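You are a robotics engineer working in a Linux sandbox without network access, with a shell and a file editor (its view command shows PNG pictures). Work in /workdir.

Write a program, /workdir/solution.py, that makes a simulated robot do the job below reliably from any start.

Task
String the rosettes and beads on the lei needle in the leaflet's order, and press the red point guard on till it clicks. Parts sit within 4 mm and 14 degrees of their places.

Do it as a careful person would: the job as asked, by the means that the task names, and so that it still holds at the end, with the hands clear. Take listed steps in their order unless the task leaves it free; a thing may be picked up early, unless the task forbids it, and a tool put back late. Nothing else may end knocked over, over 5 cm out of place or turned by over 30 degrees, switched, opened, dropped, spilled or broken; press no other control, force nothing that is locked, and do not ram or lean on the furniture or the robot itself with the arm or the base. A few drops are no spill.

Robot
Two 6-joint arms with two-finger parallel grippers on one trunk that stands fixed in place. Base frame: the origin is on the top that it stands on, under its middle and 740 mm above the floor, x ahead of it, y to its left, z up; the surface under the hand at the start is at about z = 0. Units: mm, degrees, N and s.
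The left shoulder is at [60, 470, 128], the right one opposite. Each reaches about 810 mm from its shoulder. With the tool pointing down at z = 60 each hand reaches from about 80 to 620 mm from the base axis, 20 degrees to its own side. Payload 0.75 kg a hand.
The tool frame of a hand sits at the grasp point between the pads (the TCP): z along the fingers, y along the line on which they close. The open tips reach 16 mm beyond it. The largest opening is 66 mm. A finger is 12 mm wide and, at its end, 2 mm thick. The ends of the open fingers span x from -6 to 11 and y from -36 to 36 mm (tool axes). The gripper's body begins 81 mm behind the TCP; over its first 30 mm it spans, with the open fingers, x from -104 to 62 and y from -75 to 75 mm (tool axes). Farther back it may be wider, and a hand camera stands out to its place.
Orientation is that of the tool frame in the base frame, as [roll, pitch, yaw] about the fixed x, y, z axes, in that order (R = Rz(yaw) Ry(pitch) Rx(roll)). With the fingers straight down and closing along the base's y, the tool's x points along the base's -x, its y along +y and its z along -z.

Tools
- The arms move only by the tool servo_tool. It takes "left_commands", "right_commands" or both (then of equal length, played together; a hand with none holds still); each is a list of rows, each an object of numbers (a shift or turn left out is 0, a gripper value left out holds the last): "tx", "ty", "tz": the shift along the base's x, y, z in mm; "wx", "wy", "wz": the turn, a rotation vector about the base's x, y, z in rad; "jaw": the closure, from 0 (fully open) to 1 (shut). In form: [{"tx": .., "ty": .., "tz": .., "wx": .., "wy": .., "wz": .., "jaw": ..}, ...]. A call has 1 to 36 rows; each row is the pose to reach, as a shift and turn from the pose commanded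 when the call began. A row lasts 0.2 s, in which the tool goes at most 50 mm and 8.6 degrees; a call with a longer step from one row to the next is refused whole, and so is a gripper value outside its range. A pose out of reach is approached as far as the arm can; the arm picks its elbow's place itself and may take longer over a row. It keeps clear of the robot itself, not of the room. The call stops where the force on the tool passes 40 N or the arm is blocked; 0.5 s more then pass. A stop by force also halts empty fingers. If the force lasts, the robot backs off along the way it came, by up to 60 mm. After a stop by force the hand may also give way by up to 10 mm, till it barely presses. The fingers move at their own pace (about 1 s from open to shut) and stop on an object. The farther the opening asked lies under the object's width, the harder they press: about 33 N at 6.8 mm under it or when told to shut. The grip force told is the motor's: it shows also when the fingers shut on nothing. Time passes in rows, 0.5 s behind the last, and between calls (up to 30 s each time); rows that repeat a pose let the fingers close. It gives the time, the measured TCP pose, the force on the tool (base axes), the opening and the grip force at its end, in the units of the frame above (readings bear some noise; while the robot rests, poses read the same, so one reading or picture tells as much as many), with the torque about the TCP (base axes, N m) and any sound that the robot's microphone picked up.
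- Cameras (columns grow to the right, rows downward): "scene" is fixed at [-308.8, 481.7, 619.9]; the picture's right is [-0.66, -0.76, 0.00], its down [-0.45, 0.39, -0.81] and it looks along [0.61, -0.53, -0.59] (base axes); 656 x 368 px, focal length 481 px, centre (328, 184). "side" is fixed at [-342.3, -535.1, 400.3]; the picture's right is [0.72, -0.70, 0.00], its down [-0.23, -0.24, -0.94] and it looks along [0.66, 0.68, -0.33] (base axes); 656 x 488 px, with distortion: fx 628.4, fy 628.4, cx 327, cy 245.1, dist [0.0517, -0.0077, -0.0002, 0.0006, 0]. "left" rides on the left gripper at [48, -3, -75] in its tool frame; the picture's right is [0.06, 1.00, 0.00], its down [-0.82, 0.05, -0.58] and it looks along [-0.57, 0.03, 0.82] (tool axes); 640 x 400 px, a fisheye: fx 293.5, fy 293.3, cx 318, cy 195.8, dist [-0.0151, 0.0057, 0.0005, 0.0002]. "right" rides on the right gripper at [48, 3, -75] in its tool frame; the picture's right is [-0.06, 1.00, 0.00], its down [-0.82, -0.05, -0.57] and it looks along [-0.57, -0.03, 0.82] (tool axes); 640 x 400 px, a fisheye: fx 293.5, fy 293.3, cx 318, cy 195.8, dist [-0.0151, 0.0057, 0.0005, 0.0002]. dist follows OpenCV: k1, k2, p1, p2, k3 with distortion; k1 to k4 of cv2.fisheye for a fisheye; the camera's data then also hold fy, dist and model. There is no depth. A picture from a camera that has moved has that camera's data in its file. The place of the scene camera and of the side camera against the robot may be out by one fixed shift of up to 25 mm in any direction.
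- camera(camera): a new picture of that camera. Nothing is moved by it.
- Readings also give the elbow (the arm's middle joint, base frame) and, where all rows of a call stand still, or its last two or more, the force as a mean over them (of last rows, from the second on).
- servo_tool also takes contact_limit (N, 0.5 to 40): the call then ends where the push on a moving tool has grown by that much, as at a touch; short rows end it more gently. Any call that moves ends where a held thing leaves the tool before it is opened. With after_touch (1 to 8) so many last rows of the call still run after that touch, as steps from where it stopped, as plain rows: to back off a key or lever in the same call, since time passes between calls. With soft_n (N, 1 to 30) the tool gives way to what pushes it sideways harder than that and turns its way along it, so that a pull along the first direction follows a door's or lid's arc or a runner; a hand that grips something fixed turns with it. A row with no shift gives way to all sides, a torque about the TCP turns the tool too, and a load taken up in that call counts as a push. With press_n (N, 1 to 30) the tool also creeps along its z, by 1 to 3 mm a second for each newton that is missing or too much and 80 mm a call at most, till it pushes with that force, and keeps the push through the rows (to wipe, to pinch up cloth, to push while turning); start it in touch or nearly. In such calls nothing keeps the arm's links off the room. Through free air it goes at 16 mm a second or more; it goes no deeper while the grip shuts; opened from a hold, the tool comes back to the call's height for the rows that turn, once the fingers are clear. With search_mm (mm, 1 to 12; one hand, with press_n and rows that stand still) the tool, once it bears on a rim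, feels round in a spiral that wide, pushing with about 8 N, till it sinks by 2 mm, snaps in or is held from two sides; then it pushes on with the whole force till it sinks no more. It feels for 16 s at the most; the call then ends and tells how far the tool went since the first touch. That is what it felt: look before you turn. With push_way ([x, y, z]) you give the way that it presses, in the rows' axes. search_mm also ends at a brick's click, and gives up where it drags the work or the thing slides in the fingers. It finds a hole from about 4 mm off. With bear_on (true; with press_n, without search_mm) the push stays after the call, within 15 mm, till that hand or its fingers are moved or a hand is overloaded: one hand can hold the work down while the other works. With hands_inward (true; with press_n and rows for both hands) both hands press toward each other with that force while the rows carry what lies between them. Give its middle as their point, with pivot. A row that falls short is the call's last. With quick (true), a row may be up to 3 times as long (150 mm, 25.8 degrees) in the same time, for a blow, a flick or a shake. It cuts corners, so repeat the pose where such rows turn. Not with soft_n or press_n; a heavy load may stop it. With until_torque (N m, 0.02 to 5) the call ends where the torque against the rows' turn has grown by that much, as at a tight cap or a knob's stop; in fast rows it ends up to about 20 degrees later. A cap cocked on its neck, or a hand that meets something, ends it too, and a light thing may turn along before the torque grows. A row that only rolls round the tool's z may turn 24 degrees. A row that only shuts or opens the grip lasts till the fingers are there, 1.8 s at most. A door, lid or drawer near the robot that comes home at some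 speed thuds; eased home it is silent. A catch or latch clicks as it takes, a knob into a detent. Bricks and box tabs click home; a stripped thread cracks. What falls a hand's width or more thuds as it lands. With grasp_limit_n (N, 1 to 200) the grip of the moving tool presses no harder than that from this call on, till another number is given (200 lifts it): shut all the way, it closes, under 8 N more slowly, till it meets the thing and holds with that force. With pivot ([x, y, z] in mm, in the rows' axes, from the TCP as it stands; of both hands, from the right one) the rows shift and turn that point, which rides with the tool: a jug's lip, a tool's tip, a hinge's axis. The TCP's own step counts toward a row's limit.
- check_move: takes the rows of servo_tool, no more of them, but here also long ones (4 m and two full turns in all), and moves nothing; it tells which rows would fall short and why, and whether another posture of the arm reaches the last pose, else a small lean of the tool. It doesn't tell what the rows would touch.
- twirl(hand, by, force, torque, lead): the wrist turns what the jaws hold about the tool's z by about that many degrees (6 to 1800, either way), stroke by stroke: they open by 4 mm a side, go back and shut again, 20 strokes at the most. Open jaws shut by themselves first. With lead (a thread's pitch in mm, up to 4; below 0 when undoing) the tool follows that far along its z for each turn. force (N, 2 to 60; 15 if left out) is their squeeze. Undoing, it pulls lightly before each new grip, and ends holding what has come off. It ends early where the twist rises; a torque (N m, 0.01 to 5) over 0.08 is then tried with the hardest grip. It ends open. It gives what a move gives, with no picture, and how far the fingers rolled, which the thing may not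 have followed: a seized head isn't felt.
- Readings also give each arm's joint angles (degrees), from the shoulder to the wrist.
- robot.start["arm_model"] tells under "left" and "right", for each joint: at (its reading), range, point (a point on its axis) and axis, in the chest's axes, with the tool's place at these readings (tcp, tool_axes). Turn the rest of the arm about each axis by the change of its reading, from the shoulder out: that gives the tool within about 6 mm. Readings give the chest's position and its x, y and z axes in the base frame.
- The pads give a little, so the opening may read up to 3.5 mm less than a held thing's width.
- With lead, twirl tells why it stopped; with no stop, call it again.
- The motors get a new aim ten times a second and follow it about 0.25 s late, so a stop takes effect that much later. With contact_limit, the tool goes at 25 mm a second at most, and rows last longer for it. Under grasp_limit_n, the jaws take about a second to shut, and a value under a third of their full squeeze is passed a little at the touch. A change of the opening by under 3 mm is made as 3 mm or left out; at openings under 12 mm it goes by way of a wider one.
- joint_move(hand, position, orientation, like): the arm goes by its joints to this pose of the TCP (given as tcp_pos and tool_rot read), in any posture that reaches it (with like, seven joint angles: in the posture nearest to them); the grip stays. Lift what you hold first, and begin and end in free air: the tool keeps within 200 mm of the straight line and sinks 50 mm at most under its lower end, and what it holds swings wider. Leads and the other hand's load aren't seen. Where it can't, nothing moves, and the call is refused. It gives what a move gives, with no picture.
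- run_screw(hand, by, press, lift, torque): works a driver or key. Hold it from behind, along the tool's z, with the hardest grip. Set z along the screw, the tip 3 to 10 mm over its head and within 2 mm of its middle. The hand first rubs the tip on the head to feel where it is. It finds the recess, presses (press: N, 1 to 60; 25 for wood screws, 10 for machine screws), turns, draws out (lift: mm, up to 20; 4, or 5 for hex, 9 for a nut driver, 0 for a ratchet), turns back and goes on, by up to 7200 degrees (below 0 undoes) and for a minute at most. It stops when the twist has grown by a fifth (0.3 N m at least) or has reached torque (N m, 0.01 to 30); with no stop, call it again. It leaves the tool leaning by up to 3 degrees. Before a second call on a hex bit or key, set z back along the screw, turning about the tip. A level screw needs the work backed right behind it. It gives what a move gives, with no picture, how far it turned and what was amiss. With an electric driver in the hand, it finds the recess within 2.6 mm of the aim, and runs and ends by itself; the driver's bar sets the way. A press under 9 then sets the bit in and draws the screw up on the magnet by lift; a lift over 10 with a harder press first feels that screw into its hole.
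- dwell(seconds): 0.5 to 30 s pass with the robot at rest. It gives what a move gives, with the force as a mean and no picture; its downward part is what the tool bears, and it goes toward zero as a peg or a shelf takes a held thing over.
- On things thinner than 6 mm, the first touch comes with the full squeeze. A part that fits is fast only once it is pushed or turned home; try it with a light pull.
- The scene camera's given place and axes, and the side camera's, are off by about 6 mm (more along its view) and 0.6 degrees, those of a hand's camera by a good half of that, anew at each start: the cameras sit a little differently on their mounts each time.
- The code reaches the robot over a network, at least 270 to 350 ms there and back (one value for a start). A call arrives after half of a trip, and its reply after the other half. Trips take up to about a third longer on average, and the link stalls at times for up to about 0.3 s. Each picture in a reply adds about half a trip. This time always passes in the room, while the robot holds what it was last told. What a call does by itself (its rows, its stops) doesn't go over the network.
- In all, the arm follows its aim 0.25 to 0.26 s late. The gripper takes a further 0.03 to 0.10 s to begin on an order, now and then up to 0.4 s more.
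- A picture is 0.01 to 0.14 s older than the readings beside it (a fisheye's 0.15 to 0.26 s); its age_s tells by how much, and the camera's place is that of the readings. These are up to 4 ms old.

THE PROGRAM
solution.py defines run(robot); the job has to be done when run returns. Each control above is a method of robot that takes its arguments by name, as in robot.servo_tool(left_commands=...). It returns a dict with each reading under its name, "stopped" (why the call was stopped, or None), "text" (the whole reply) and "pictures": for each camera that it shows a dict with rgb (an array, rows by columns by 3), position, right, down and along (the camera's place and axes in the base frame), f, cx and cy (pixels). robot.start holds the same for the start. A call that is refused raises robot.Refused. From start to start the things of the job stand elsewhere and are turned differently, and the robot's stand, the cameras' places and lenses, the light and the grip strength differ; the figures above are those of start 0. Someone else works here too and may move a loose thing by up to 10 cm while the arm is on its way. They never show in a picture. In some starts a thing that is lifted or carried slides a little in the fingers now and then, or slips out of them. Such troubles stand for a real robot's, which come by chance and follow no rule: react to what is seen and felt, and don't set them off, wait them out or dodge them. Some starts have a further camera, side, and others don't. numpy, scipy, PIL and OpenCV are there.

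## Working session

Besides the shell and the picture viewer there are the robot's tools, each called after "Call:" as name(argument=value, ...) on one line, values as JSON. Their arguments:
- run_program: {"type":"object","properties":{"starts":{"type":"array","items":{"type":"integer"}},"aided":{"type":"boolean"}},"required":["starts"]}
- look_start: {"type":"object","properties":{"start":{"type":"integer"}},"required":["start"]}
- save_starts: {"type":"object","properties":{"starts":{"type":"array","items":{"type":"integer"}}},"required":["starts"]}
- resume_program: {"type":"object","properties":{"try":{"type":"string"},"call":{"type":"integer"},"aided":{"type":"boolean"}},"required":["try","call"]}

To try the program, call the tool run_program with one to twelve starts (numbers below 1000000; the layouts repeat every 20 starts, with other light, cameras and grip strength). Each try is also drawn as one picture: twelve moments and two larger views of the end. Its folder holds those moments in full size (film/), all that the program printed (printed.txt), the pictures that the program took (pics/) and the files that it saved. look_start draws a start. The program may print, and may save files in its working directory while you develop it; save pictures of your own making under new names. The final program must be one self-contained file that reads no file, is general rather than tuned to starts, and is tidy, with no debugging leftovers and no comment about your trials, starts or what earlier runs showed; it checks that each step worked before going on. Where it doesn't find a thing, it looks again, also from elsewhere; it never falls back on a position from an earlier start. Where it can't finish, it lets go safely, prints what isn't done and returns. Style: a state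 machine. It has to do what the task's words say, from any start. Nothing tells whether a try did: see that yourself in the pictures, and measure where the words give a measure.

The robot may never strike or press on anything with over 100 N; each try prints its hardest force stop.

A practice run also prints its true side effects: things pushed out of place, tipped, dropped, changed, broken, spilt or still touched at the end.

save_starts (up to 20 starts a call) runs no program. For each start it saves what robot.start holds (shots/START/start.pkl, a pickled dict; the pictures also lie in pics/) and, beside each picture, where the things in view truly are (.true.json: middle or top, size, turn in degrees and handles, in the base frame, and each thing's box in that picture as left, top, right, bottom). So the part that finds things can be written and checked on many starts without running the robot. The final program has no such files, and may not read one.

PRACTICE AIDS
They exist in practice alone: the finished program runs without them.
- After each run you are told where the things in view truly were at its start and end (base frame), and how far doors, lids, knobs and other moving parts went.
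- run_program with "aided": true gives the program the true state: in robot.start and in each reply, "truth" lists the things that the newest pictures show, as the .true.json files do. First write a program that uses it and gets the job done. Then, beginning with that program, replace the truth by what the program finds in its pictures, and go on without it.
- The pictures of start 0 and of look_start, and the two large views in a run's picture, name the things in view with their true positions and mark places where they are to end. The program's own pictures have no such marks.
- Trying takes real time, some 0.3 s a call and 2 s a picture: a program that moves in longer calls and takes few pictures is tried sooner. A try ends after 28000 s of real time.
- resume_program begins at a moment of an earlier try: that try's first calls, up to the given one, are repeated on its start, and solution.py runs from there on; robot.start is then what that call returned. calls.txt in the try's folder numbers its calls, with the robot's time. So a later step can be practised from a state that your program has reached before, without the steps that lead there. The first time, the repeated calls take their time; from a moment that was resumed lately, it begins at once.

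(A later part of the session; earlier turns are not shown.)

```bash
cd /workdir && cat src/e_survey.py src/f_parts.py src/g_plan.py
```

```text
# ----------------------------------------------------------------------------- calibration and survey

BOARD_EDGES = ((-95, 165), (-330, 330))  # the board and its pins, measured from the needle
ROSETTE_PINS = [(x, y) for x in (-30, 60) for y in (125, 205, 285)]
BEAD_PINS = [(x, y) for x in (-35, 35) for y in (-120, -185, -250)] + [(105, -185)]
FINGER_END = 17.0
ERROR_SPREAD = np.r_[1.0, 1.2, 1.2, 1.5, 1.5, 2.5, [1.0] * 5, [4.0] * 3, [0.8] * 3]


def finger_corners(width):
    """The inner corners of the finger ends on the camera's side, in the tool frame."""
    return np.array([(6.0, side * (width / 2 + 0.4), FINGER_END) for side in (-1, 1)])


def seen_corners(view):
    """Where those corners show in a picture: the index and pixel of each one that stands out clearly."""
    place, axes = view.arm.camera_in_tool()
    for index, guess in enumerate(view.pixels((finger_corners(view.width) - place) @ axes)):
        inward, zoom, reach = 1 - 2 * index, 4, 26
        patch = cv2.getRectSubPix(view.rgb, (2 * reach + 1,) * 2, tuple(guess), patchType=cv2.CV_32F).mean(-1)
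        patch = cv2.resize(cv2.GaussianBlur(patch, (0, 0), 0.6), None, fx=zoom, fy=zoom, interpolation=cv2.INTER_CUBIC)
        limit, corner = 0.5 * view.level(), None
        for _ in range(2):
            labels = ndimage.label(patch < limit)[0]
            rows, columns = np.nonzero(labels == max(np.bincount(labels[-1], minlength=2)[1:].argmax() + 1, 1))
            if not len(rows):
                break
            best = np.argmax(0.6 * inward * columns - 0.8 * rows)
            corner = np.array([columns[best], rows[best]])
            near = patch[max(corner[1] - 6 * zoom, 0):corner[1] + 6 * zoom, max(corner[0] - 6 * zoom, 0):corner[0] + 6 * zoom]
            limit = (np.percentile(near, 3) + np.percentile(near, 60)) / 2
        if corner is not None and np.all((corner > 4 * zoom) & (corner < len(patch) - 4 * zoom)):
            yield index, guess + (corner + 0.5) / zoom - 0.5 - reach


def grouped(found, gate):
    """Sightings gathered by the thing that they show, the most often seen first."""
    groups, left = [], list(found)
    places = {id(s): s.place() for s in found}
    while left:
        def company(seed):
            nearest = {}
            for s in sorted(left, key=lambda s: -norm(places[id(s)] - places[id(seed)])):
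                if s.kind is seed.kind and norm(places[id(s)] - places[id(seed)]) < gate:
                    nearest[id(s.view)] = s
            return list(nearest.values())

        groups.append(max(map(company, left), key=len))
        left = [s for s in left if not any(s is t for t in groups[-1])]
    return groups


def adjust(arms, groups, corners):
    """Fit the arms' errors and the things' places to the sightings and the finger corners."""
    views = list({id(s.view): s.view for group in groups for s in group}.values())
    heights = np.array([usual_height(group[0].kind) for group in groups])
    slack = np.array([1.5 if group[0].kind.form in ("rosette", "disc") else 6.0 for group in groups])
    seen = [[(i, s.pixel) for i, group in enumerate(groups) for s in group if s.view is view] for view in views]
    seen = [(view, [i for i, _ in pairs], np.array([pixel for _, pixel in pairs])) for view, pairs in zip(views, seen)]
    size = len(ERROR_SPREAD)

    def softened(misses):
        return (misses / (1 + (norm(misses)[:, None] / 2.5) ** 2) ** 0.25).ravel()

    def misses(x):
        places, out = x[2 * size:].reshape(-1, 3), []
        for arm, errors in zip(arms, (x[:size], x[size:2 * size])):
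            own = [entry for entry in seen if entry[0].arm is arm]
            eyes = arm.eye(np.array([view.q for view, _, _ in own]).reshape(-1, 6), errors)
            out += [softened((view.pixels((places[which] - eye) @ axes) - pixels) / 0.8)
                    for (view, which, pixels), eye, axes in zip(own, *eyes)]
            place, axes = arm.camera_in_tool(errors)
            tips = [(view, finger_corners(view.width)[index], pixel) for view, index, pixel in corners if view.arm is arm]
            if tips:
                lens, points, pixels = tips[0][0], np.array([t[1] for t in tips]), np.array([t[2] for t in tips])
                out.append(softened((lens.pixels((points - place) @ axes) - pixels) / 0.8))
            out.append(errors / ERROR_SPREAD)
        return np.concatenate(out + [(places[:, 2] - heights) / slack])

    guess = [arm.errors for arm in arms] + [np.median([s.place() for s in group], 0) for group in groups]
    x = optimize.least_squares(misses, np.concatenate(guess), ftol=1e-4, max_nfev=25).x
    for arm, errors in zip(arms, (x[:size], x[size:2 * size])):
        arm.errors = errors


def located(group):
    """The place where the sightings of one thing meet."""
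    guess = np.median([s.place() for s in group], 0)
    return optimize.least_squares(lambda p: np.r_[np.ravel([s.view.project(p) - s.pixel for s in group]), (p[2] - guess[2]) / 6],
                                  guess, loss="soft_l1").x


def crossing(starts, rays, other_starts, other_rays):
    """Where pairs of rays come closest, and by how much they miss each other there."""
    normal = np.cross(rays, other_rays)
    along = np.sum(np.cross(other_starts - starts, other_rays) * normal, -1) / np.maximum(norm(normal) ** 2, 1e-9)
    return starts + rays * along[:, None], np.abs(np.sum((other_starts - starts) * unit(normal), -1))


def find_easel(views):
    """The planes that bound the leaflet on its easel (outward normal, offset), from its print seen in stereo."""
    sift, prints = cv2.SIFT_create(contrastThreshold=0.03), []
    ys, zs = np.meshgrid(np.arange(480, -480, -1.0), np.arange(330, -60, -1.0))
    for view in views:
        pixels = view.project(np.stack([430 + 0.5 * zs, ys, zs], -1)).astype(np.float32)
        free = cv2.remap(1 - view.hidden(), pixels, None, cv2.INTER_NEAREST)
        face = cv2.remap(cv2.cvtColor(view.rgb, cv2.COLOR_RGB2GRAY), pixels, None, cv2.INTER_CUBIC)
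        marks, looks = sift.detectAndCompute(face, cv2.erode(free, disc(4)))
        if len(marks) > 10:
            columns, rows = np.array([mark.pt for mark in marks]).astype(int).T
            prints.append((view.eye()[0], view.rays(pixels[rows, columns]), looks))
    points = [np.zeros((0, 3))]
    for i, (eye, rays, looks) in enumerate(prints):
        for other_eye, other_rays, other_looks in prints[:i]:
            pairs = [(a.queryIdx, a.trainIdx) for a, b in cv2.BFMatcher().knnMatch(looks, other_looks, 2) if a.distance < 0.8 * b.distance]
            if pairs and norm(eye - other_eye) > 60:
                first, second = np.transpose(pairs)
                spots, miss = crossing(eye, rays[first], other_eye, other_rays[second])
                points.append(spots[(miss < 4) & (spots[:, 0] > 250) & (spots[:, 2] > 15) & (spots[:, 2] < 320)])
    points, best = np.vstack(points), np.zeros((0, 3))
    for trio in np.random.default_rng(0).integers(0, max(len(points), 1), (400 * (len(points) > 2), 3)):
        normal = unit(np.cross(*(points[trio[1:]] - points[trio[0]])))
        on_plane = points[np.abs((points - points[trio[0]]) @ normal) < 4]
        if 0.25 < abs(normal[2]) < 0.65 and len(on_plane) > len(best):
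            best = on_plane
    if len(best) < 25:
        return None
    middle = best.mean(0)
    front = np.linalg.svd(best - middle, full_matrices=False)[2][2]
    front *= np.sign(front[2])
    side = unit(np.cross(UP, front))
    ends = np.percentile(best @ side, [1, 99])
    unseen = max(LEAFLET_WIDTH - np.ptp(ends), 0) + 5
    return np.array([(*front, front @ middle + 4), (*side, ends[1] + unseen), (*-side, unseen - ends[0]), (*UP, LEAFLET_TOP)])


def lay_board(stand, rosettes):
    """The board as a solid, and its pins as posts; its turn about the stand follows from the rosettes on their pins."""
    def fit(angle):
        pins = stand + np.array(ROSETTE_PINS) @ turn(UP * np.radians(angle))[:2, :2].T
        return sum(min(norm(pins - place).min(), 20) for place in rosettes) + abs(angle) / 100

    axes = turn(UP * np.radians(min(np.arange(-180, 180, 0.5), key=fit)))
    sides = [(*way * axes[:, i], way * (axes[:2, i] @ stand + edge)) for i in (0, 1) for way, edge in zip((-1, 1), BOARD_EDGES[i])]
    pins = [(*stand + axes[:2, :2] @ pin, 2.0, top) for pins, top in ((ROSETTE_PINS, 23.0), (BEAD_PINS, 15.0)) for pin in pins]
    return np.array(sides + [(*UP, BOARD_TOP)]), pins


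# ----------------------------------------------------------------------------- measuring from close by

NEEDLE_TIP, COLLAR_TOP, DISC_TOP = 197.0, 35.0, 27.0
HOLE_RIM = (2.0, 3.1)  # radii just inside and just outside a hole's edge
GLOSS = 0.95  # a bead's rim mirrors its surroundings, so it looks this much narrower than it is
PROFILES = {"rosette": [(21.7, -4), (23.6, -1.5), (23.6, 1.5), (21.7, 4)],
            "guard": [(7.0, -10.5), (7.0, 2.5), (6.4, 5.4), (4.9, 8.1), (2.7, 9.9), (0.5, 10.5)],
            "disc": [(55.0, -9), (55.0, 5), (51.0, 9)]}


@dataclass(eq=False)
class Thing:
    """A part, or the stand, with its middle and the direction of its hole (None until seen from close by)."""
    kind: Kind
    place: np.ndarray
    axis: np.ndarray = None
    scale: float = 1.0
    pinch: tuple = (0.0, 0.0, 0.0)  # the way along which it is squashed; its square is the share of the width lost

    def shaped(self, offsets):
        return self.scale * (offsets - (offsets @ self.pinch)[..., None] * self.pinch)

    def stands(self):
        return self.axis is None or abs(self.axis[2]) > (0.98 if self.kind.form == "rosette" else 0.9)

    def height(self):
        """How high its middle lies above what it rests on."""
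        if self.stands():
            return self.kind.half
        return self.kind.radius * norm(self.axis[:2]) + self.kind.half if self.kind.form == "rosette" else self.kind.radius

    def post(self):
        size = max(self.kind.radius, self.kind.half)
        return (*self.place[:2], size, self.place[2] + (self.height() if self.kind.form == "rosette" else size))


def lattice(reach, count):
    """Level shifts in a square grid."""
    steps = np.linspace(-reach, reach, count)
    return np.array([(x, y, 0.0) for x in steps for y in steps])


def circle(count):
    angles = np.linspace(0, 2 * np.pi, count, endpoint=False)
    return np.column_stack([np.cos(angles), np.sin(angles)])


def silhouette(view, thing):
    """The corners of a thing's outline in the picture, and the outward normals of the sides that follow them."""
    kind, axis = thing.kind, thing.axis
    if kind.form == "bead":
        angles = np.linspace(-1, 1, 13) * np.arcsin(kind.half / kind.radius)
        rings = kind.radius * np.column_stack([GLOSS * np.cos(angles), np.sin(angles)])
    else:
        rings = np.array(PROFILES[kind.form])
    points = rings[:, 1, None, None] * axis + rings[:, 0, None, None] * (circle(48) @ np.array(across(axis)))
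    pixels = view.project(thing.place + thing.shaped(points.reshape(-1, 3)))
    corners = pixels[cv2.convexHull(pixels.astype(np.float32), returnPoints=False)[:, 0]]
    return corners, unit(np.roll(corners, -1, 0) - corners)[:, ::-1] * [1, -1]


def edges(view, thing, reach):
    """Pixels on the thing's true outline, sought within reach (a share of its size) of the expected one."""
    kind = thing.kind
    corners, normals = silhouette(view, thing)
    sides = np.roll(corners, -1, 0) - corners
    way = np.r_[0, np.cumsum(norm(sides))]
    marks = np.linspace(0, way[-1], 60, endpoint=False)
    side = np.searchsorted(way, marks, "right") - 1
    starts, normals = corners[side] + unit(sides[side]) * (marks - way[side])[:, None], normals[side]
    reach = max(reach * way[-1] / (2 * np.pi), 2.5)
    steps = np.arange(-reach - 3, reach + 3.1, 0.5)
    lines = starts[:, None] + steps[:, None] * normals[:, None]
    rgb = sum(view.colours(lines + k * normals[:, None, ::-1] * [1, -1]) for k in (-1, 0, 1)) / 3
    change = norm(rgb[:, 8:-4] - rgb[:, 4:-8])
    if kind.hue is None:
        body = np.median(view.colours(0.8 * starts + 0.2 * view.project(thing.place)), 0)
        likeness = np.exp(-(np.log((rgb.mean(-1) + 12) / (body.mean() + 12)) / 0.45) ** 2 - (np.abs(tint(rgb) - tint(body)) / 0.15) ** 2)
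    else:
        turned = tint(rgb) * np.exp(-1j * np.radians(kind.hue))
        likeness = np.clip((turned.real - 1.5 * np.abs(turned.imag)) / kind.strength - 0.3, 0, 1)
        if kind is STAND:
            change = 200 * (turned.real[:, 4:-8] - turned.real[:, 8:-4])
    score = change * (likeness[:, :-12] - likeness[:, 12:])
    rows, best = np.arange(len(starts)), score.argmax(1)
    weights = np.maximum(change - 0.6 * change[rows, best, None], 0) * (np.abs(np.arange(score.shape[1]) - best[:, None]) <= 3)
    found = starts + normals * ((weights @ steps[6:-6]) / np.maximum(weights.sum(1), 1e-9))[:, None]
    beyond = (found + 3 * normals).astype(np.float32)[:, None]
    covered = cv2.remap(view.hidden(), beyond, None, cv2.INTER_NEAREST, borderValue=1)[:, 0] > 0
    return found[~covered & (score[rows, best] > 5) & (change[rows, best] > 0)]


def mouth(view, thing, axis, spread):
    """The pixel of the hole's mouth, sought within spread (degrees) of the axis, or None if none stands out."""
    grid = lattice(1, 61)[:, :2]
    offsets, towards = grid[norm(grid) <= 1] @ np.array(across(axis)), view.eye()[0] - thing.place
    axis = axis * np.sign(axis @ towards)
    if thing.kind.form == "bead":
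        normals = apply(turn(offsets * np.radians(spread)), axis)
        normals = normals[angle_between(normals, towards) < 68]
        spots = thing.place + thing.kind.half * normals
    else:
        spots, normals = thing.place + thing.kind.half * axis + 5 * offsets, np.tile(axis, (len(offsets), 1))
    if not len(spots) or thing.kind.form not in ("bead", "rosette"):
        return None
    first = unit(np.cross(normals, across(axis)[0]))
    spokes = thing.shaped(circle(16) @ np.stack([first, np.cross(normals, first)], 1))
    inner, outer = (np.log(view.colours(view.project(spots[:, None] + radius * spokes)) + 12) for radius in HOLE_RIM)
    contrast = norm(outer - inner) * np.where((outer - inner).sum(-1) > 0, 1.0, 0.6)
    if thing.kind.form == "bead":  # its hole is darker than its body, unless seen straight through; highlights do not count
        body = np.median(outer, (0, 1))
        darker = norm(np.maximum(np.minimum(outer, body + 0.15) - inner, 0)) * (np.abs(tint(np.exp(outer)) - tint(np.exp(body))) < 0.3)
        contrast = np.maximum(darker, 0.4 * contrast * (angle_between(normals, towards) < 22)[:, None])
    score = np.sort(contrast, 1)[:, 1:9].mean(1)
    weights = np.maximum(score - 0.7 * score.max(), 0) * (norm(spots - spots[score.argmax()]) < 1.5)
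    return view.project(weights @ spots / weights.sum()) if score.max() > 0.2 else None


def shape_misses(thing, evidence):
    """By how much the thing's outline and mouth miss what the views show, with large misses softened."""
    misses = []
    for view, pixels, opening in evidence:
        corners, normals = silhouette(view, thing)
        misses.append((pixels @ normals.T - np.sum(corners * normals, 1)).max(1))
        if opening is not None:
            facing = np.sign(thing.axis @ (view.eye()[0] - thing.place))
            misses.append(np.tile(view.project(thing.place + facing * (thing.kind.half - 1.0) * thing.axis) - opening, 8))
    misses = np.concatenate(misses) / 0.6
    return np.sign(misses) * np.sqrt(np.log1p(misses ** 2))


def fit_shape(thing, evidence, depth_slack, tilt_slack):
    """The thing shifted, tilted, scaled and squashed a little so as to suit the evidence best."""
    sideways, depth = np.array(across(thing.axis)), unit(thing.place - evidence[-1][0].eye()[0])

    def varied(x):
        return Thing(thing.kind, thing.place + x[:3], turn(np.radians(x[3:5]) @ sideways) @ thing.axis,
                     thing.scale + x[5] / 100, thing.pinch + np.any(thing.pinch) * x[6:] @ sideways / 100)

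    def misses(x):
        return np.r_[shape_misses(varied(x), evidence), x[:3] @ depth / depth_slack, x[3:5] / tilt_slack,
                     (varied(x).scale - 1) / 0.02, x[6:] / 10]

    return varied(optimize.least_squares(misses, np.zeros(8), x_scale=[1, 1, 1, 6, 6, 3, 6, 6], ftol=2e-3, max_nfev=15).x)


def centred(thing, evidence):
    """The thing shifted so that its outline lies evenly among the edge pixels."""
    for _ in range(3):
        slopes, gaps = [0.3 * np.eye(3)], [np.zeros(3)]
        for view, pixels, _ in evidence:
            corners, normals = silhouette(view, thing)
            beyond = pixels @ normals.T - np.sum(corners * normals, 1)
            slopes.append(normals[beyond.argmax(1)] @ (view.project(thing.place + np.eye(3)) - view.project(thing.place)).T)
            gaps.append(beyond.max(1))
        thing = replace(thing, place=thing.place + np.linalg.lstsq(np.vstack(slopes), np.concatenate(gaps), rcond=None)[0])
    return thing


def likely_poses(thing, evidence):
    """The few ways of lying that suit the evidence best, for a part whose axis is not known yet."""
    if thing.kind is GUARD:
        poses = [centred(replace(thing, axis=axis), evidence) for axis in [UP, -UP] + [flat(heading) for heading in range(0, 360, 15)]]
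    else:
        poses = [thing] + [replace(thing, axis=attitude(heading, lean)[:, 0]) for heading in range(0, 360, 15) for lean in (0, 20, 40, 55)]
    best, second = sorted(poses, key=lambda pose: norm(shape_misses(pose, evidence)))[:2]
    reverse = replace(best, axis=best.axis * [-1, -1, 1])
    return [best, second, centred(reverse, evidence) if thing.kind is GUARD else reverse]


def refined(thing, evidence, depth_slack, tilt_slack):
    """The thing fitted to the evidence and then to its edges sought anew, with these; None if too few show."""
    thing = fit_shape(thing, evidence, depth_slack, tilt_slack)
    evidence = [(view, edges(view, thing, 0.0), opening) for view, _, opening in evidence]
    if min(len(pixels) for _, pixels, _ in evidence) < 12:
        return None
    return fit_shape(thing, evidence, depth_slack, tilt_slack), evidence


def misfit(thing, entry):
    return np.mean(shape_misses(thing, [entry]) ** 2)


def agrees(thing, evidence):
    return max(misfit(thing, entry) for entry in evidence) < 1.25 and abs(thing.scale - 1) < 0.08


def measure(views, thing, depth_slack=6.0, tilt_slack=10.0):
    """The thing as the close views show it, or None if they do not agree on it."""
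    known, form = thing.axis is not None, thing.kind.form
    thing = replace(thing, axis=thing.axis if known else UP)
    evidence = [(view, edges(view, thing, 0.7 if form == "guard" and not known else 0.3), None) for view in views]
    if min(len(pixels) for _, pixels, _ in evidence) < 12:
        return None
    thing = fit_shape(thing, evidence, depth_slack, 0.1)
    evidence = [(view, pixels, mouth(view, thing, *((thing.axis, 30) if known or form != "bead" else (unit(view.eye()[0] - thing.place), 68))))
                for view, pixels, _ in evidence]
    starts = likely_poses(thing, evidence) if not known and form in ("bead", "guard") else [thing]
    fits = [fit for start in starts if (fit := refined(start, evidence, depth_slack, tilt_slack))]
    if not fits:
        return None
    thing, evidence = min(fits, key=lambda fit: sum(misfit(centred(fit[0], [entry]), entry) for entry in fit[1]))
    return thing if agrees(thing, evidence) else None


def seek(view, thing, shifts, depth_slack=1.0, tilt_slack=0.1):
    """The thing as one view shows it: where it is expected, or else near one of these shifts from there."""
    found = measure([view], thing, depth_slack, tilt_slack)
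    if found is None:
        moved = [replace(thing, place=thing.place + shift) for shift in shifts]
        for guess in sorted(moved, key=lambda t: -len(edges(view, t, 0.15)))[:3]:
            found = found or measure([view], guess, 2 * depth_slack, tilt_slack)
    return found


def needle_line(view, stand):
    """A level line through the bare needle's point, as its normal and offset, or None if the needle does not show."""
    foot = view.on_level(view.project(stand.place + (COLLAR_TOP - DISC_TOP + STAND.half) * UP), NEEDLE_TIP)
    point = np.r_[stand.place[:2], NEEDLE_TIP]
    normal, shifts = unit(np.cross(UP, point - foot)), np.arange(-7, 7.01, 0.1)
    strip = foot + np.linspace(0.6, 0.95, 12)[:, None] * (point + shifts[:, None, None] * normal - foot)
    profile = np.log(view.colours(view.project(strip)) + 12).mean(1)
    contrast = norm(profile - ndimage.median_filter(profile, (75, 1), mode="nearest"))
    weights = np.maximum(contrast - 0.4 * contrast.max(), 0) * (np.abs(shifts - shifts[contrast.argmax()]) < 2.5)
    return (normal[:2], normal @ point + weights @ shifts / weights.sum()) if contrast.max() > 0.12 else None


# ----------------------------------------------------------------------------- planning

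STANDING_LEAN, LYING_LEAN = 30.0, 58.0  # the hand's lean at the needle, for parts that were taken standing or lying
PICK_LEANS = (-36.0, 40.0)
HEADINGS = np.arange(-180.0, 180.0, 15.0)
FINE_HEADINGS = np.arange(-180.0, 180.0, 7.5)
HOVER = 48.0


@dataclass
class Grasp:
    """A way to take a part: the hand, its attitude, and the lean at which it will hold the part upright, if it will."""
    arm: Arm
    thing: Thing
    heading: float
    lean: float
    upright: float

    def rot(self):
        return attitude(self.heading, self.lean)

    def near(self, other, degrees):
        """Whether the other grasp is made by the same hand in an attitude within so many degrees."""
        return other.arm is self.arm and max(abs(wrapped(other.heading - self.heading)), abs(other.lean - self.lean)) < degrees

    def endwise(self):
        """How far the jaws close along the part's hole, from 0 to 1."""
        return 0.0 if self.thing.stands() else abs(self.thing.axis @ self.rot()[:, 1])

    def opening(self):
        kind = self.thing.kind
        return min(2 * max(kind.radius, kind.half * self.endwise()) + 13, WIDEST)

    def point(self):
        """Where between the fingers the part's middle has to lie for their ends to stay just above its support."""
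        height, lean = self.thing.height(), np.radians(self.lean)
        if self.thing.kind.form == "rosette" and self.thing.place[2] > 17:
            height += 4
        inset = np.clip(3.3 + 0.7 * (height - 7) + max(30 - abs(self.lean), 0) / 11, 2, 6)
        depth = np.clip((height - 2.4 - inset * abs(np.sin(lean))) / np.cos(lean), 1, 7)
        return np.array([np.sign(lean) * (inset - 6), 0.0, FINGER_END - depth])

    def tcp(self):
        return self.thing.place - self.rot() @ self.point()


@dataclass
class Station:
    """How an arm comes to the needle, and where it finds the stand and (for each lean) the needle's point."""
    heading: float
    lookout: np.ndarray  # from the needle's point to where the camera sees the stand past a held part
    stand: Thing
    tips: dict


def merit(room, p, rot, opening, rise=HOVER):
    """How roomy and easy a pose and the way down to it are; None if they will not do."""
    chain = room.arm.chain
    q = chain.solve(p, rot)
    if q is None:
        return None
    path = room.rise(q, p[2] + rise)
    gaps = room.gaps(path, opening)
    fingers, body = gaps[:, FINGERS].min(), gaps[:, BODY].min()
    if chain.pose(path[-1])[0][2] < p[2] + rise - 1 or fingers < -6 or body < 4:
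        return None
    joints = np.degrees(path[-1])
    stretch = norm(chain.links(q)[2][4] - chain.shoulder) / chain.span
    strain = (max(abs(joints[3]) - 40, 0) + max(45 - joints[4], 0) + max(joints[4] - 105, 0) + max(abs(joints[5]) - 130, 0)) / 5
    roominess = 2 * min(fingers, 10) + min(body, 30) - 15 * max(-1 - fingers, 0)
    return roominess - strain - 60 * max(stretch - 0.7, 0) - max(np.degrees(q[2]) - 140, 0)


def ways_to_string(thing):
    """Headings and leans (at the part, at the needle) that bring the part upright with level jaws."""
    if thing.stands():
        return [(heading, STANDING_LEAN + more, STANDING_LEAN) for heading in FINE_HEADINGS for more in (0, 6)]
    ways = []
    for axis in [thing.axis] + [-thing.axis] * (thing.kind.form == "bead"):
        tilt = angle_between(axis, UP)
        for upright in (STANDING_LEAN, LYING_LEAN):
            for heading, lean in ((bearing(axis), upright - tilt), (bearing(-axis), upright + tilt)):
                allowed = np.clip(lean, *PICK_LEANS)
                if abs(allowed - lean) < 7:
                    ways.append((heading, allowed, upright))
    return ways


def ways_to_shift(thing):
    """Headings and leans at which the part can be taken so as to lay it down elsewhere."""
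    headings = FINE_HEADINGS
    if thing.kind is GUARD and not thing.stands():
        headings = wrapped(bearing(thing.axis) + np.arange(0, 360, 90))
    return [(heading, lean, None) for heading in headings for lean in (36.0, 30.0, 22.0, 15.0, 0.0, -15.0, -24.0, -30.0)]
```

```bash
cd /workdir && sed -n 1,270p src/h_job.py
```

```text
# ----------------------------------------------------------------------------- the job

OVERVIEW = [(290, 120, 310, -175, -25, 66), (350, 130, 310, -100, 25, 66), (250, 60, 300, -95, 35, 40),
            (130, 90, 300, -110, 25, 66), (170, 200, 300, -150, 30, 50), (280, 270, 300, -80, 35, 20),
            (240, 380, 300, 180, 15, 66), (300, 310, 310, 115, 10, 66)]  # left hand's x, y, z, heading, lean, opening
REST = np.array([300.0, 480.0, 320.0])
UNSEEN_EASEL = np.array([(-1, 0, 0, -480.0), (0, 0, 1, LEAFLET_TOP)])
UNSEEN_STAND = (300, 0, 300, NEEDLE_TIP + 18)
RETRY_SHIFTS = [size * flat(heading + size * 30) for size in (1.5, 2.2, 3.0) for heading in (0, 180, 90, 270)]
GRIPS = {"bead": 25.0, "guard": 20.0, "rosette": 16.0}
MOST_PUSH = 30.0
MOST_SETBACKS, MOST_GRASPS = 12, 15


class Job:
    """The state machine: each state does one step, checks it, and returns the state that follows."""

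    def __init__(self, robot):
        self.arms = [Arm(robot, hand) for hand in HANDS]
        self.arm = None
        self.easel, self.board, self.pins, self.stand = UNSEEN_EASEL, None, [], None
        self.stations, self.loose, self.overview = {}, [], []
        self.grasp = self.held = None
        self.strung, self.setbacks, self.chances = 0, 0, 0
        self.tried, self.refused, self.shifts = [], [], cycle(RETRY_SHIFTS)

    def run(self):
        state = self.survey
        while state:
            try:
                state = state()
            except Trouble as trouble:
                print(f"Setback: {trouble}.")
                self.setbacks += 1
                state = self.recover if self.setbacks <= MOST_SETBACKS else self.give_up

    # ---- states

    def survey(self):
        """Look the table over with both hands, calibrate the arms by what they see, and find the things."""
        self.stand, self.loose = None, []
        for arm in self.arms:
            self.rest(arm)
        for arm in self.arms:
            self.overview += self.look_over(arm)
            arm.white = neutral([view.rgb for view in self.overview if view.arm is arm])
        found = [s for view in self.overview for s in sightings(view)]
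        corners = [(view, *corner) for view in self.overview for corner in seen_corners(view)]
        groups = [group for group in grouped(found, 40) if len(group) >= 3]
        if len(groups) < 6:
            raise Trouble("too few things are in sight")
        adjust(self.arms, groups, corners)
        easel = find_easel(self.overview)
        if easel is None:
            raise Trouble("the leaflet is not in sight")
        self.easel = easel
        groups = self.confirmed(found)
        adjust(self.arms, groups, corners)
        things = [Thing(group[0].kind, located(group)) for group in groups]
        self.stand = next((replace(thing, axis=UP) for thing in things if thing.kind is STAND), None)
        if self.stand is None:
            raise Trouble("the needle stand is not in sight")
        self.loose = [thing for thing in things if thing.kind is not STAND]
        self.board, self.pins = lay_board(self.stand.place[:2], [t.place[:2] for t in self.loose if t.kind.form == "rosette"])
        return self.sight_needle

    def sight_needle(self):
        """Find, while the needle is still bare, where its point lies for each arm."""
        for arm in self.arms[::-1]:
            if arm not in self.stations:
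                self.stations[arm] = self.set_up_station(arm)
        self.setbacks = 0
        return self.choose

    def choose(self):
        """Decide which part comes next, and how to take it."""
        if self.strung == len(LEAFLET_ORDER):
            return self.press
        things = [thing for thing in self.loose if thing.kind is self.wanted()]
        if not things:
            return self.search
        if len(self.tried) > MOST_GRASPS:
            self.tried, self.refused = [], []
            raise Trouble(f"no grasp of the {self.wanted().name} has led anywhere")
        options = self.options(things, self.tried)
        if not options:
            self.loose, self.tried, self.refused = [thing for thing in self.loose if thing not in things], [], []
            raise Trouble(f"no hand can get at the {self.wanted().name}")
        self.grasp = options[0][1]
        return self.inspect

    def search(self):
        """Look for the wanted part all over the table."""
        found = []
        for arm in sorted(self.arms, key=lambda arm: arm is not self.arm):
            for view in self.look_over(arm):
                found += sightings(view, KINDS[:-1])
                self.take_note(found)
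                if any(thing.kind is self.wanted() for thing in self.loose):
                    return self.choose
        self.take_note([s for s in found if s.kind is self.wanted()], 1)
        if any(thing.kind is self.wanted() for thing in self.loose):
            return self.choose
        raise Trouble(f"the {self.wanted().name} is not in sight")

    def inspect(self):
        """Measure the part from two sides, and suit the grasp to it."""
        grasp, thing = self.grasp, self.grasp.thing
        self.tried.append(grasp)
        views = self.look_round(grasp.arm, grasp.tcp(), grasp.heading, grasp.lean, WIDEST)
        found = [s for view in views for s in sightings(view, KINDS[:-1])]
        guesses = [s.place() for s in found[::-1] if s.kind is thing.kind and norm(s.place() - thing.place) < 20]
        seen = None
        for place in [thing.place] + guesses:
            seen = seen or measure(views, Thing(thing.kind, place))
        if seen is None:
            self.loose.remove(thing)
            self.take_note(found)
            raise Trouble(f"the {thing.kind.name} is no longer where it was")
        thing.place, thing.axis = seen.place, seen.axis
        self.take_note(found)
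        options = self.options([thing], self.tried[:-1])
        for option in (option for worth, option in options if option.near(grasp, 25) and worth > options[0][0] - 30):
            if abs(option.arm.width - option.opening()) > 3:
                option.arm.set_opening(option.opening())
            if option.arm.may_come_down(option.tcp(), option.rot()):
                self.grasp = self.tried[-1] = option
                return self.take
            self.refused.append(option)
        return self.choose

    def take(self):
        """Go down round the part, grip it and lift it."""
        grasp, arm, thing = self.grasp, self.grasp.arm, self.grasp.thing
        self.go(arm, grasp.tcp() + 34 * UP, grasp.rot(), grasp.opening())
        seen = measure([arm.look()], thing, 0.5, 1.0)
        if seen is None or norm(seen.place - thing.place) > 4:
            raise Trouble(f"the {thing.kind.name} has moved")
        short = arm.lower(grasp.point(), seen.place, seen.place[2] + 8, 1.2)
        if short > 2.5:
            raise Trouble(f"the fingers met something beside the {thing.kind.name}")
        arm.grip(GRIPS[thing.kind.form])
        sizes = 2 * thing.kind.radius, 28 if thing.kind.form == "rosette" else 2 * thing.kind.half
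        if not min(sizes) - 3 < arm.width < max(sizes) + 2:
            raise Trouble(f"the {thing.kind.name} is not properly between the fingers")
        p, rot = arm.pose()
        self.held = Thing(thing.kind, (seen.place - p) @ rot * [1, 0, 1], seen.axis @ rot)
        self.loose.remove(thing)
        self.chances = 2 if grasp.upright else 0
        arm.lift(25, 8 * (thing.kind.form == "rosette"))
        return self.carry if grasp.upright else self.lay_down

    def lay_down(self):
        """Lay the part down on a free spot, turned so that it can be taken for the needle."""
        self.set_down(lambda thing: any(worth > -5 for worth, _ in self.rated([thing], ways_to_string, [])))
        return self.choose

    def carry(self):
        """Bring the part beside the needle, and see whether the stand is still in its place."""
        self.watch_stand(self.grasp.arm)
        return self.thread

    def thread(self):
        """Lower the part over the needle's point; if it is held up there, lift it and try a little aside."""
        arm, kind, station = self.grasp.arm, self.held.kind, self.stations[self.grasp.arm]
        tip, depth = station.tips[self.grasp.upright], 9.0 if kind is GUARD else kind.half + 8
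        for attempt in range(3):
            aside = next(self.shifts) if attempt > 1 or self.chances < 2 else np.zeros(3)
            if not any(self.reach(arm, *self.held_over(tip + hover * UP), None) for hover in (HOVER, 38, 30)):
                self.chances = 0
                raise Trouble(f"the {kind.name} cannot be held upright over the needle")
            self.check_hold()
            if angle_between(arm.pose()[1][2], self.held_over(tip)[1][2]) > 12:
                continue
            entry = self.held.place - kind.half * self.held_over(tip)[1][2]
            short = arm.lower(entry, tip + aside - depth * UP, tip[2] + 3, 0.6)
            if short < (4.5 if kind is GUARD else 3) and self.check_hold() < 1.5:
                station.tips[self.grasp.upright] = tip + 0.7 * aside
                return self.release
            arm.lift(depth - short + 25)
        raise Trouble(f"the {kind.name} does not go over the needle's point")

    def release(self):
        """Let the part slide down, and see that it sits on the needle."""
        arm, kind = self.grasp.arm, self.held.kind
        self.let_go()
        view = self.watch_stand(arm)
        if self.on_needle(view) is None:
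            before = sum(thing.kind is kind for thing in self.loose)
            self.take_note([s for arm in self.arms for view in self.look_over(arm) for s in sightings(view, [kind])])
            if sum(thing.kind is kind for thing in self.loose) > max(before, LEAFLET_ORDER[self.strung + 1:].count(kind)):
                raise Trouble(f"the {kind.name} fell beside the needle")
        return self.tick_off

    def check_needle(self):
        """See whether a part that has slipped above the needle has come down on it."""
        return self.choose if self.on_needle(self.watch_stand(self.grasp.arm)) is None else self.tick_off

    def tick_off(self):
        """Count the wanted part as strung."""
        print(f"The {self.wanted().name} is on the needle.")
        self.strung, self.setbacks = self.strung + 1, 0
        self.tried, self.refused, self.shifts = [], [], cycle(RETRY_SHIFTS)
        self.loose = [thing for thing in self.loose if thing.kind in LEAFLET_ORDER[self.strung:]]
        return self.choose

    def press(self):
        """Press the guard home with the shut fingers."""
        if any(arm.clicks for arm in self.arms):
            return self.finish
        guard = Thing(GUARD, self.tip() + 2 * UP, UP)
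        above, ways = guard.place + (GUARD.half + FINGER_END) * UP, []
        for arm in self.arms:
            room = self.room(arm, arm_aside=True)
            ways += [(worth - 2 * abs(lean), arm, heading, lean) for heading in HEADINGS[::2] for lean in (0, -9, 9, -18, 18)
                     if (worth := merit(room, above + 8 * UP, attitude(heading, lean), 0, 30)) is not None]
        if not ways:
            raise Trouble("no hand can get above the point guard")
        _, arm, heading, lean = sorted(ways, key=lambda way: -way[0])[self.setbacks % len(ways)]
        seen = measure(self.look_round(arm, above - 15 * UP, heading, lean, 0), guard, 3.0, 2.0)
        if seen is None:
            raise Trouble("the point guard does not show on the needle")
        top, rot = seen.place + GUARD.half * UP, attitude(heading, lean)
        end = np.array([-GUARD.radius * np.sin(np.radians(lean)) / 2, 0, FINGER_END])
        self.go(arm, top - rot @ end + 30 * UP, rot, 0)
        arm.lower(end, top - 14 * UP, top[2] + 3, 0.5, MOST_PUSH)
        arm.lift(25)
        if not arm.clicks:
            raise Trouble("the point guard has not clicked")
        return self.finish

    def finish(self):
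        for arm in self.arms:
            self.rest(arm)
        print("The lei is strung and the point guard has clicked on.")

    def recover(self):
        """Get the hand clear after a setback, and go on from what it holds."""
        arm = self.arm
        slipped = self.held is not None and not arm.holds()
        if slipped:
            print(f"The {self.held.kind.name} has slipped out of the fingers.")
            self.held = None
        if arm is not None:
            if self.held is None and arm.shut:
                arm.set_opening(min(1.5 * arm.width + 14, WIDEST))
            if arm.pose()[0][2] < NEEDLE_TIP + HOVER:
                arm.lift(30)
        if self.held is not None:
            self.chances -= 1
            return self.carry if self.chances > 0 else self.lay_down
        if slipped and norm((arm.pose()[0] - self.tip())[:2]) < 40:
            return self.check_needle
        if self.stand is None:
            return self.survey
        return self.choose if len(self.stations) == len(self.arms) else self.sight_needle

    def give_up(self):
        """Put down what the hand holds, clear the hands, and tell what is left undone."""
        steps = [self.recover, lambda: self.held and self.set_down(lambda thing: True)]
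        for step in steps + [lambda arm=arm: self.rest(arm) for arm in self.arms]:
            try:
                step()
            except Trouble as trouble:
                print(f"While clearing the hands: {trouble}.")
        left = [kind.name for kind in LEAFLET_ORDER[self.strung:]]
        print("Not done: " + (f"stringing {', '.join(left)}; " if left else "") + "pressing the point guard home.")
```

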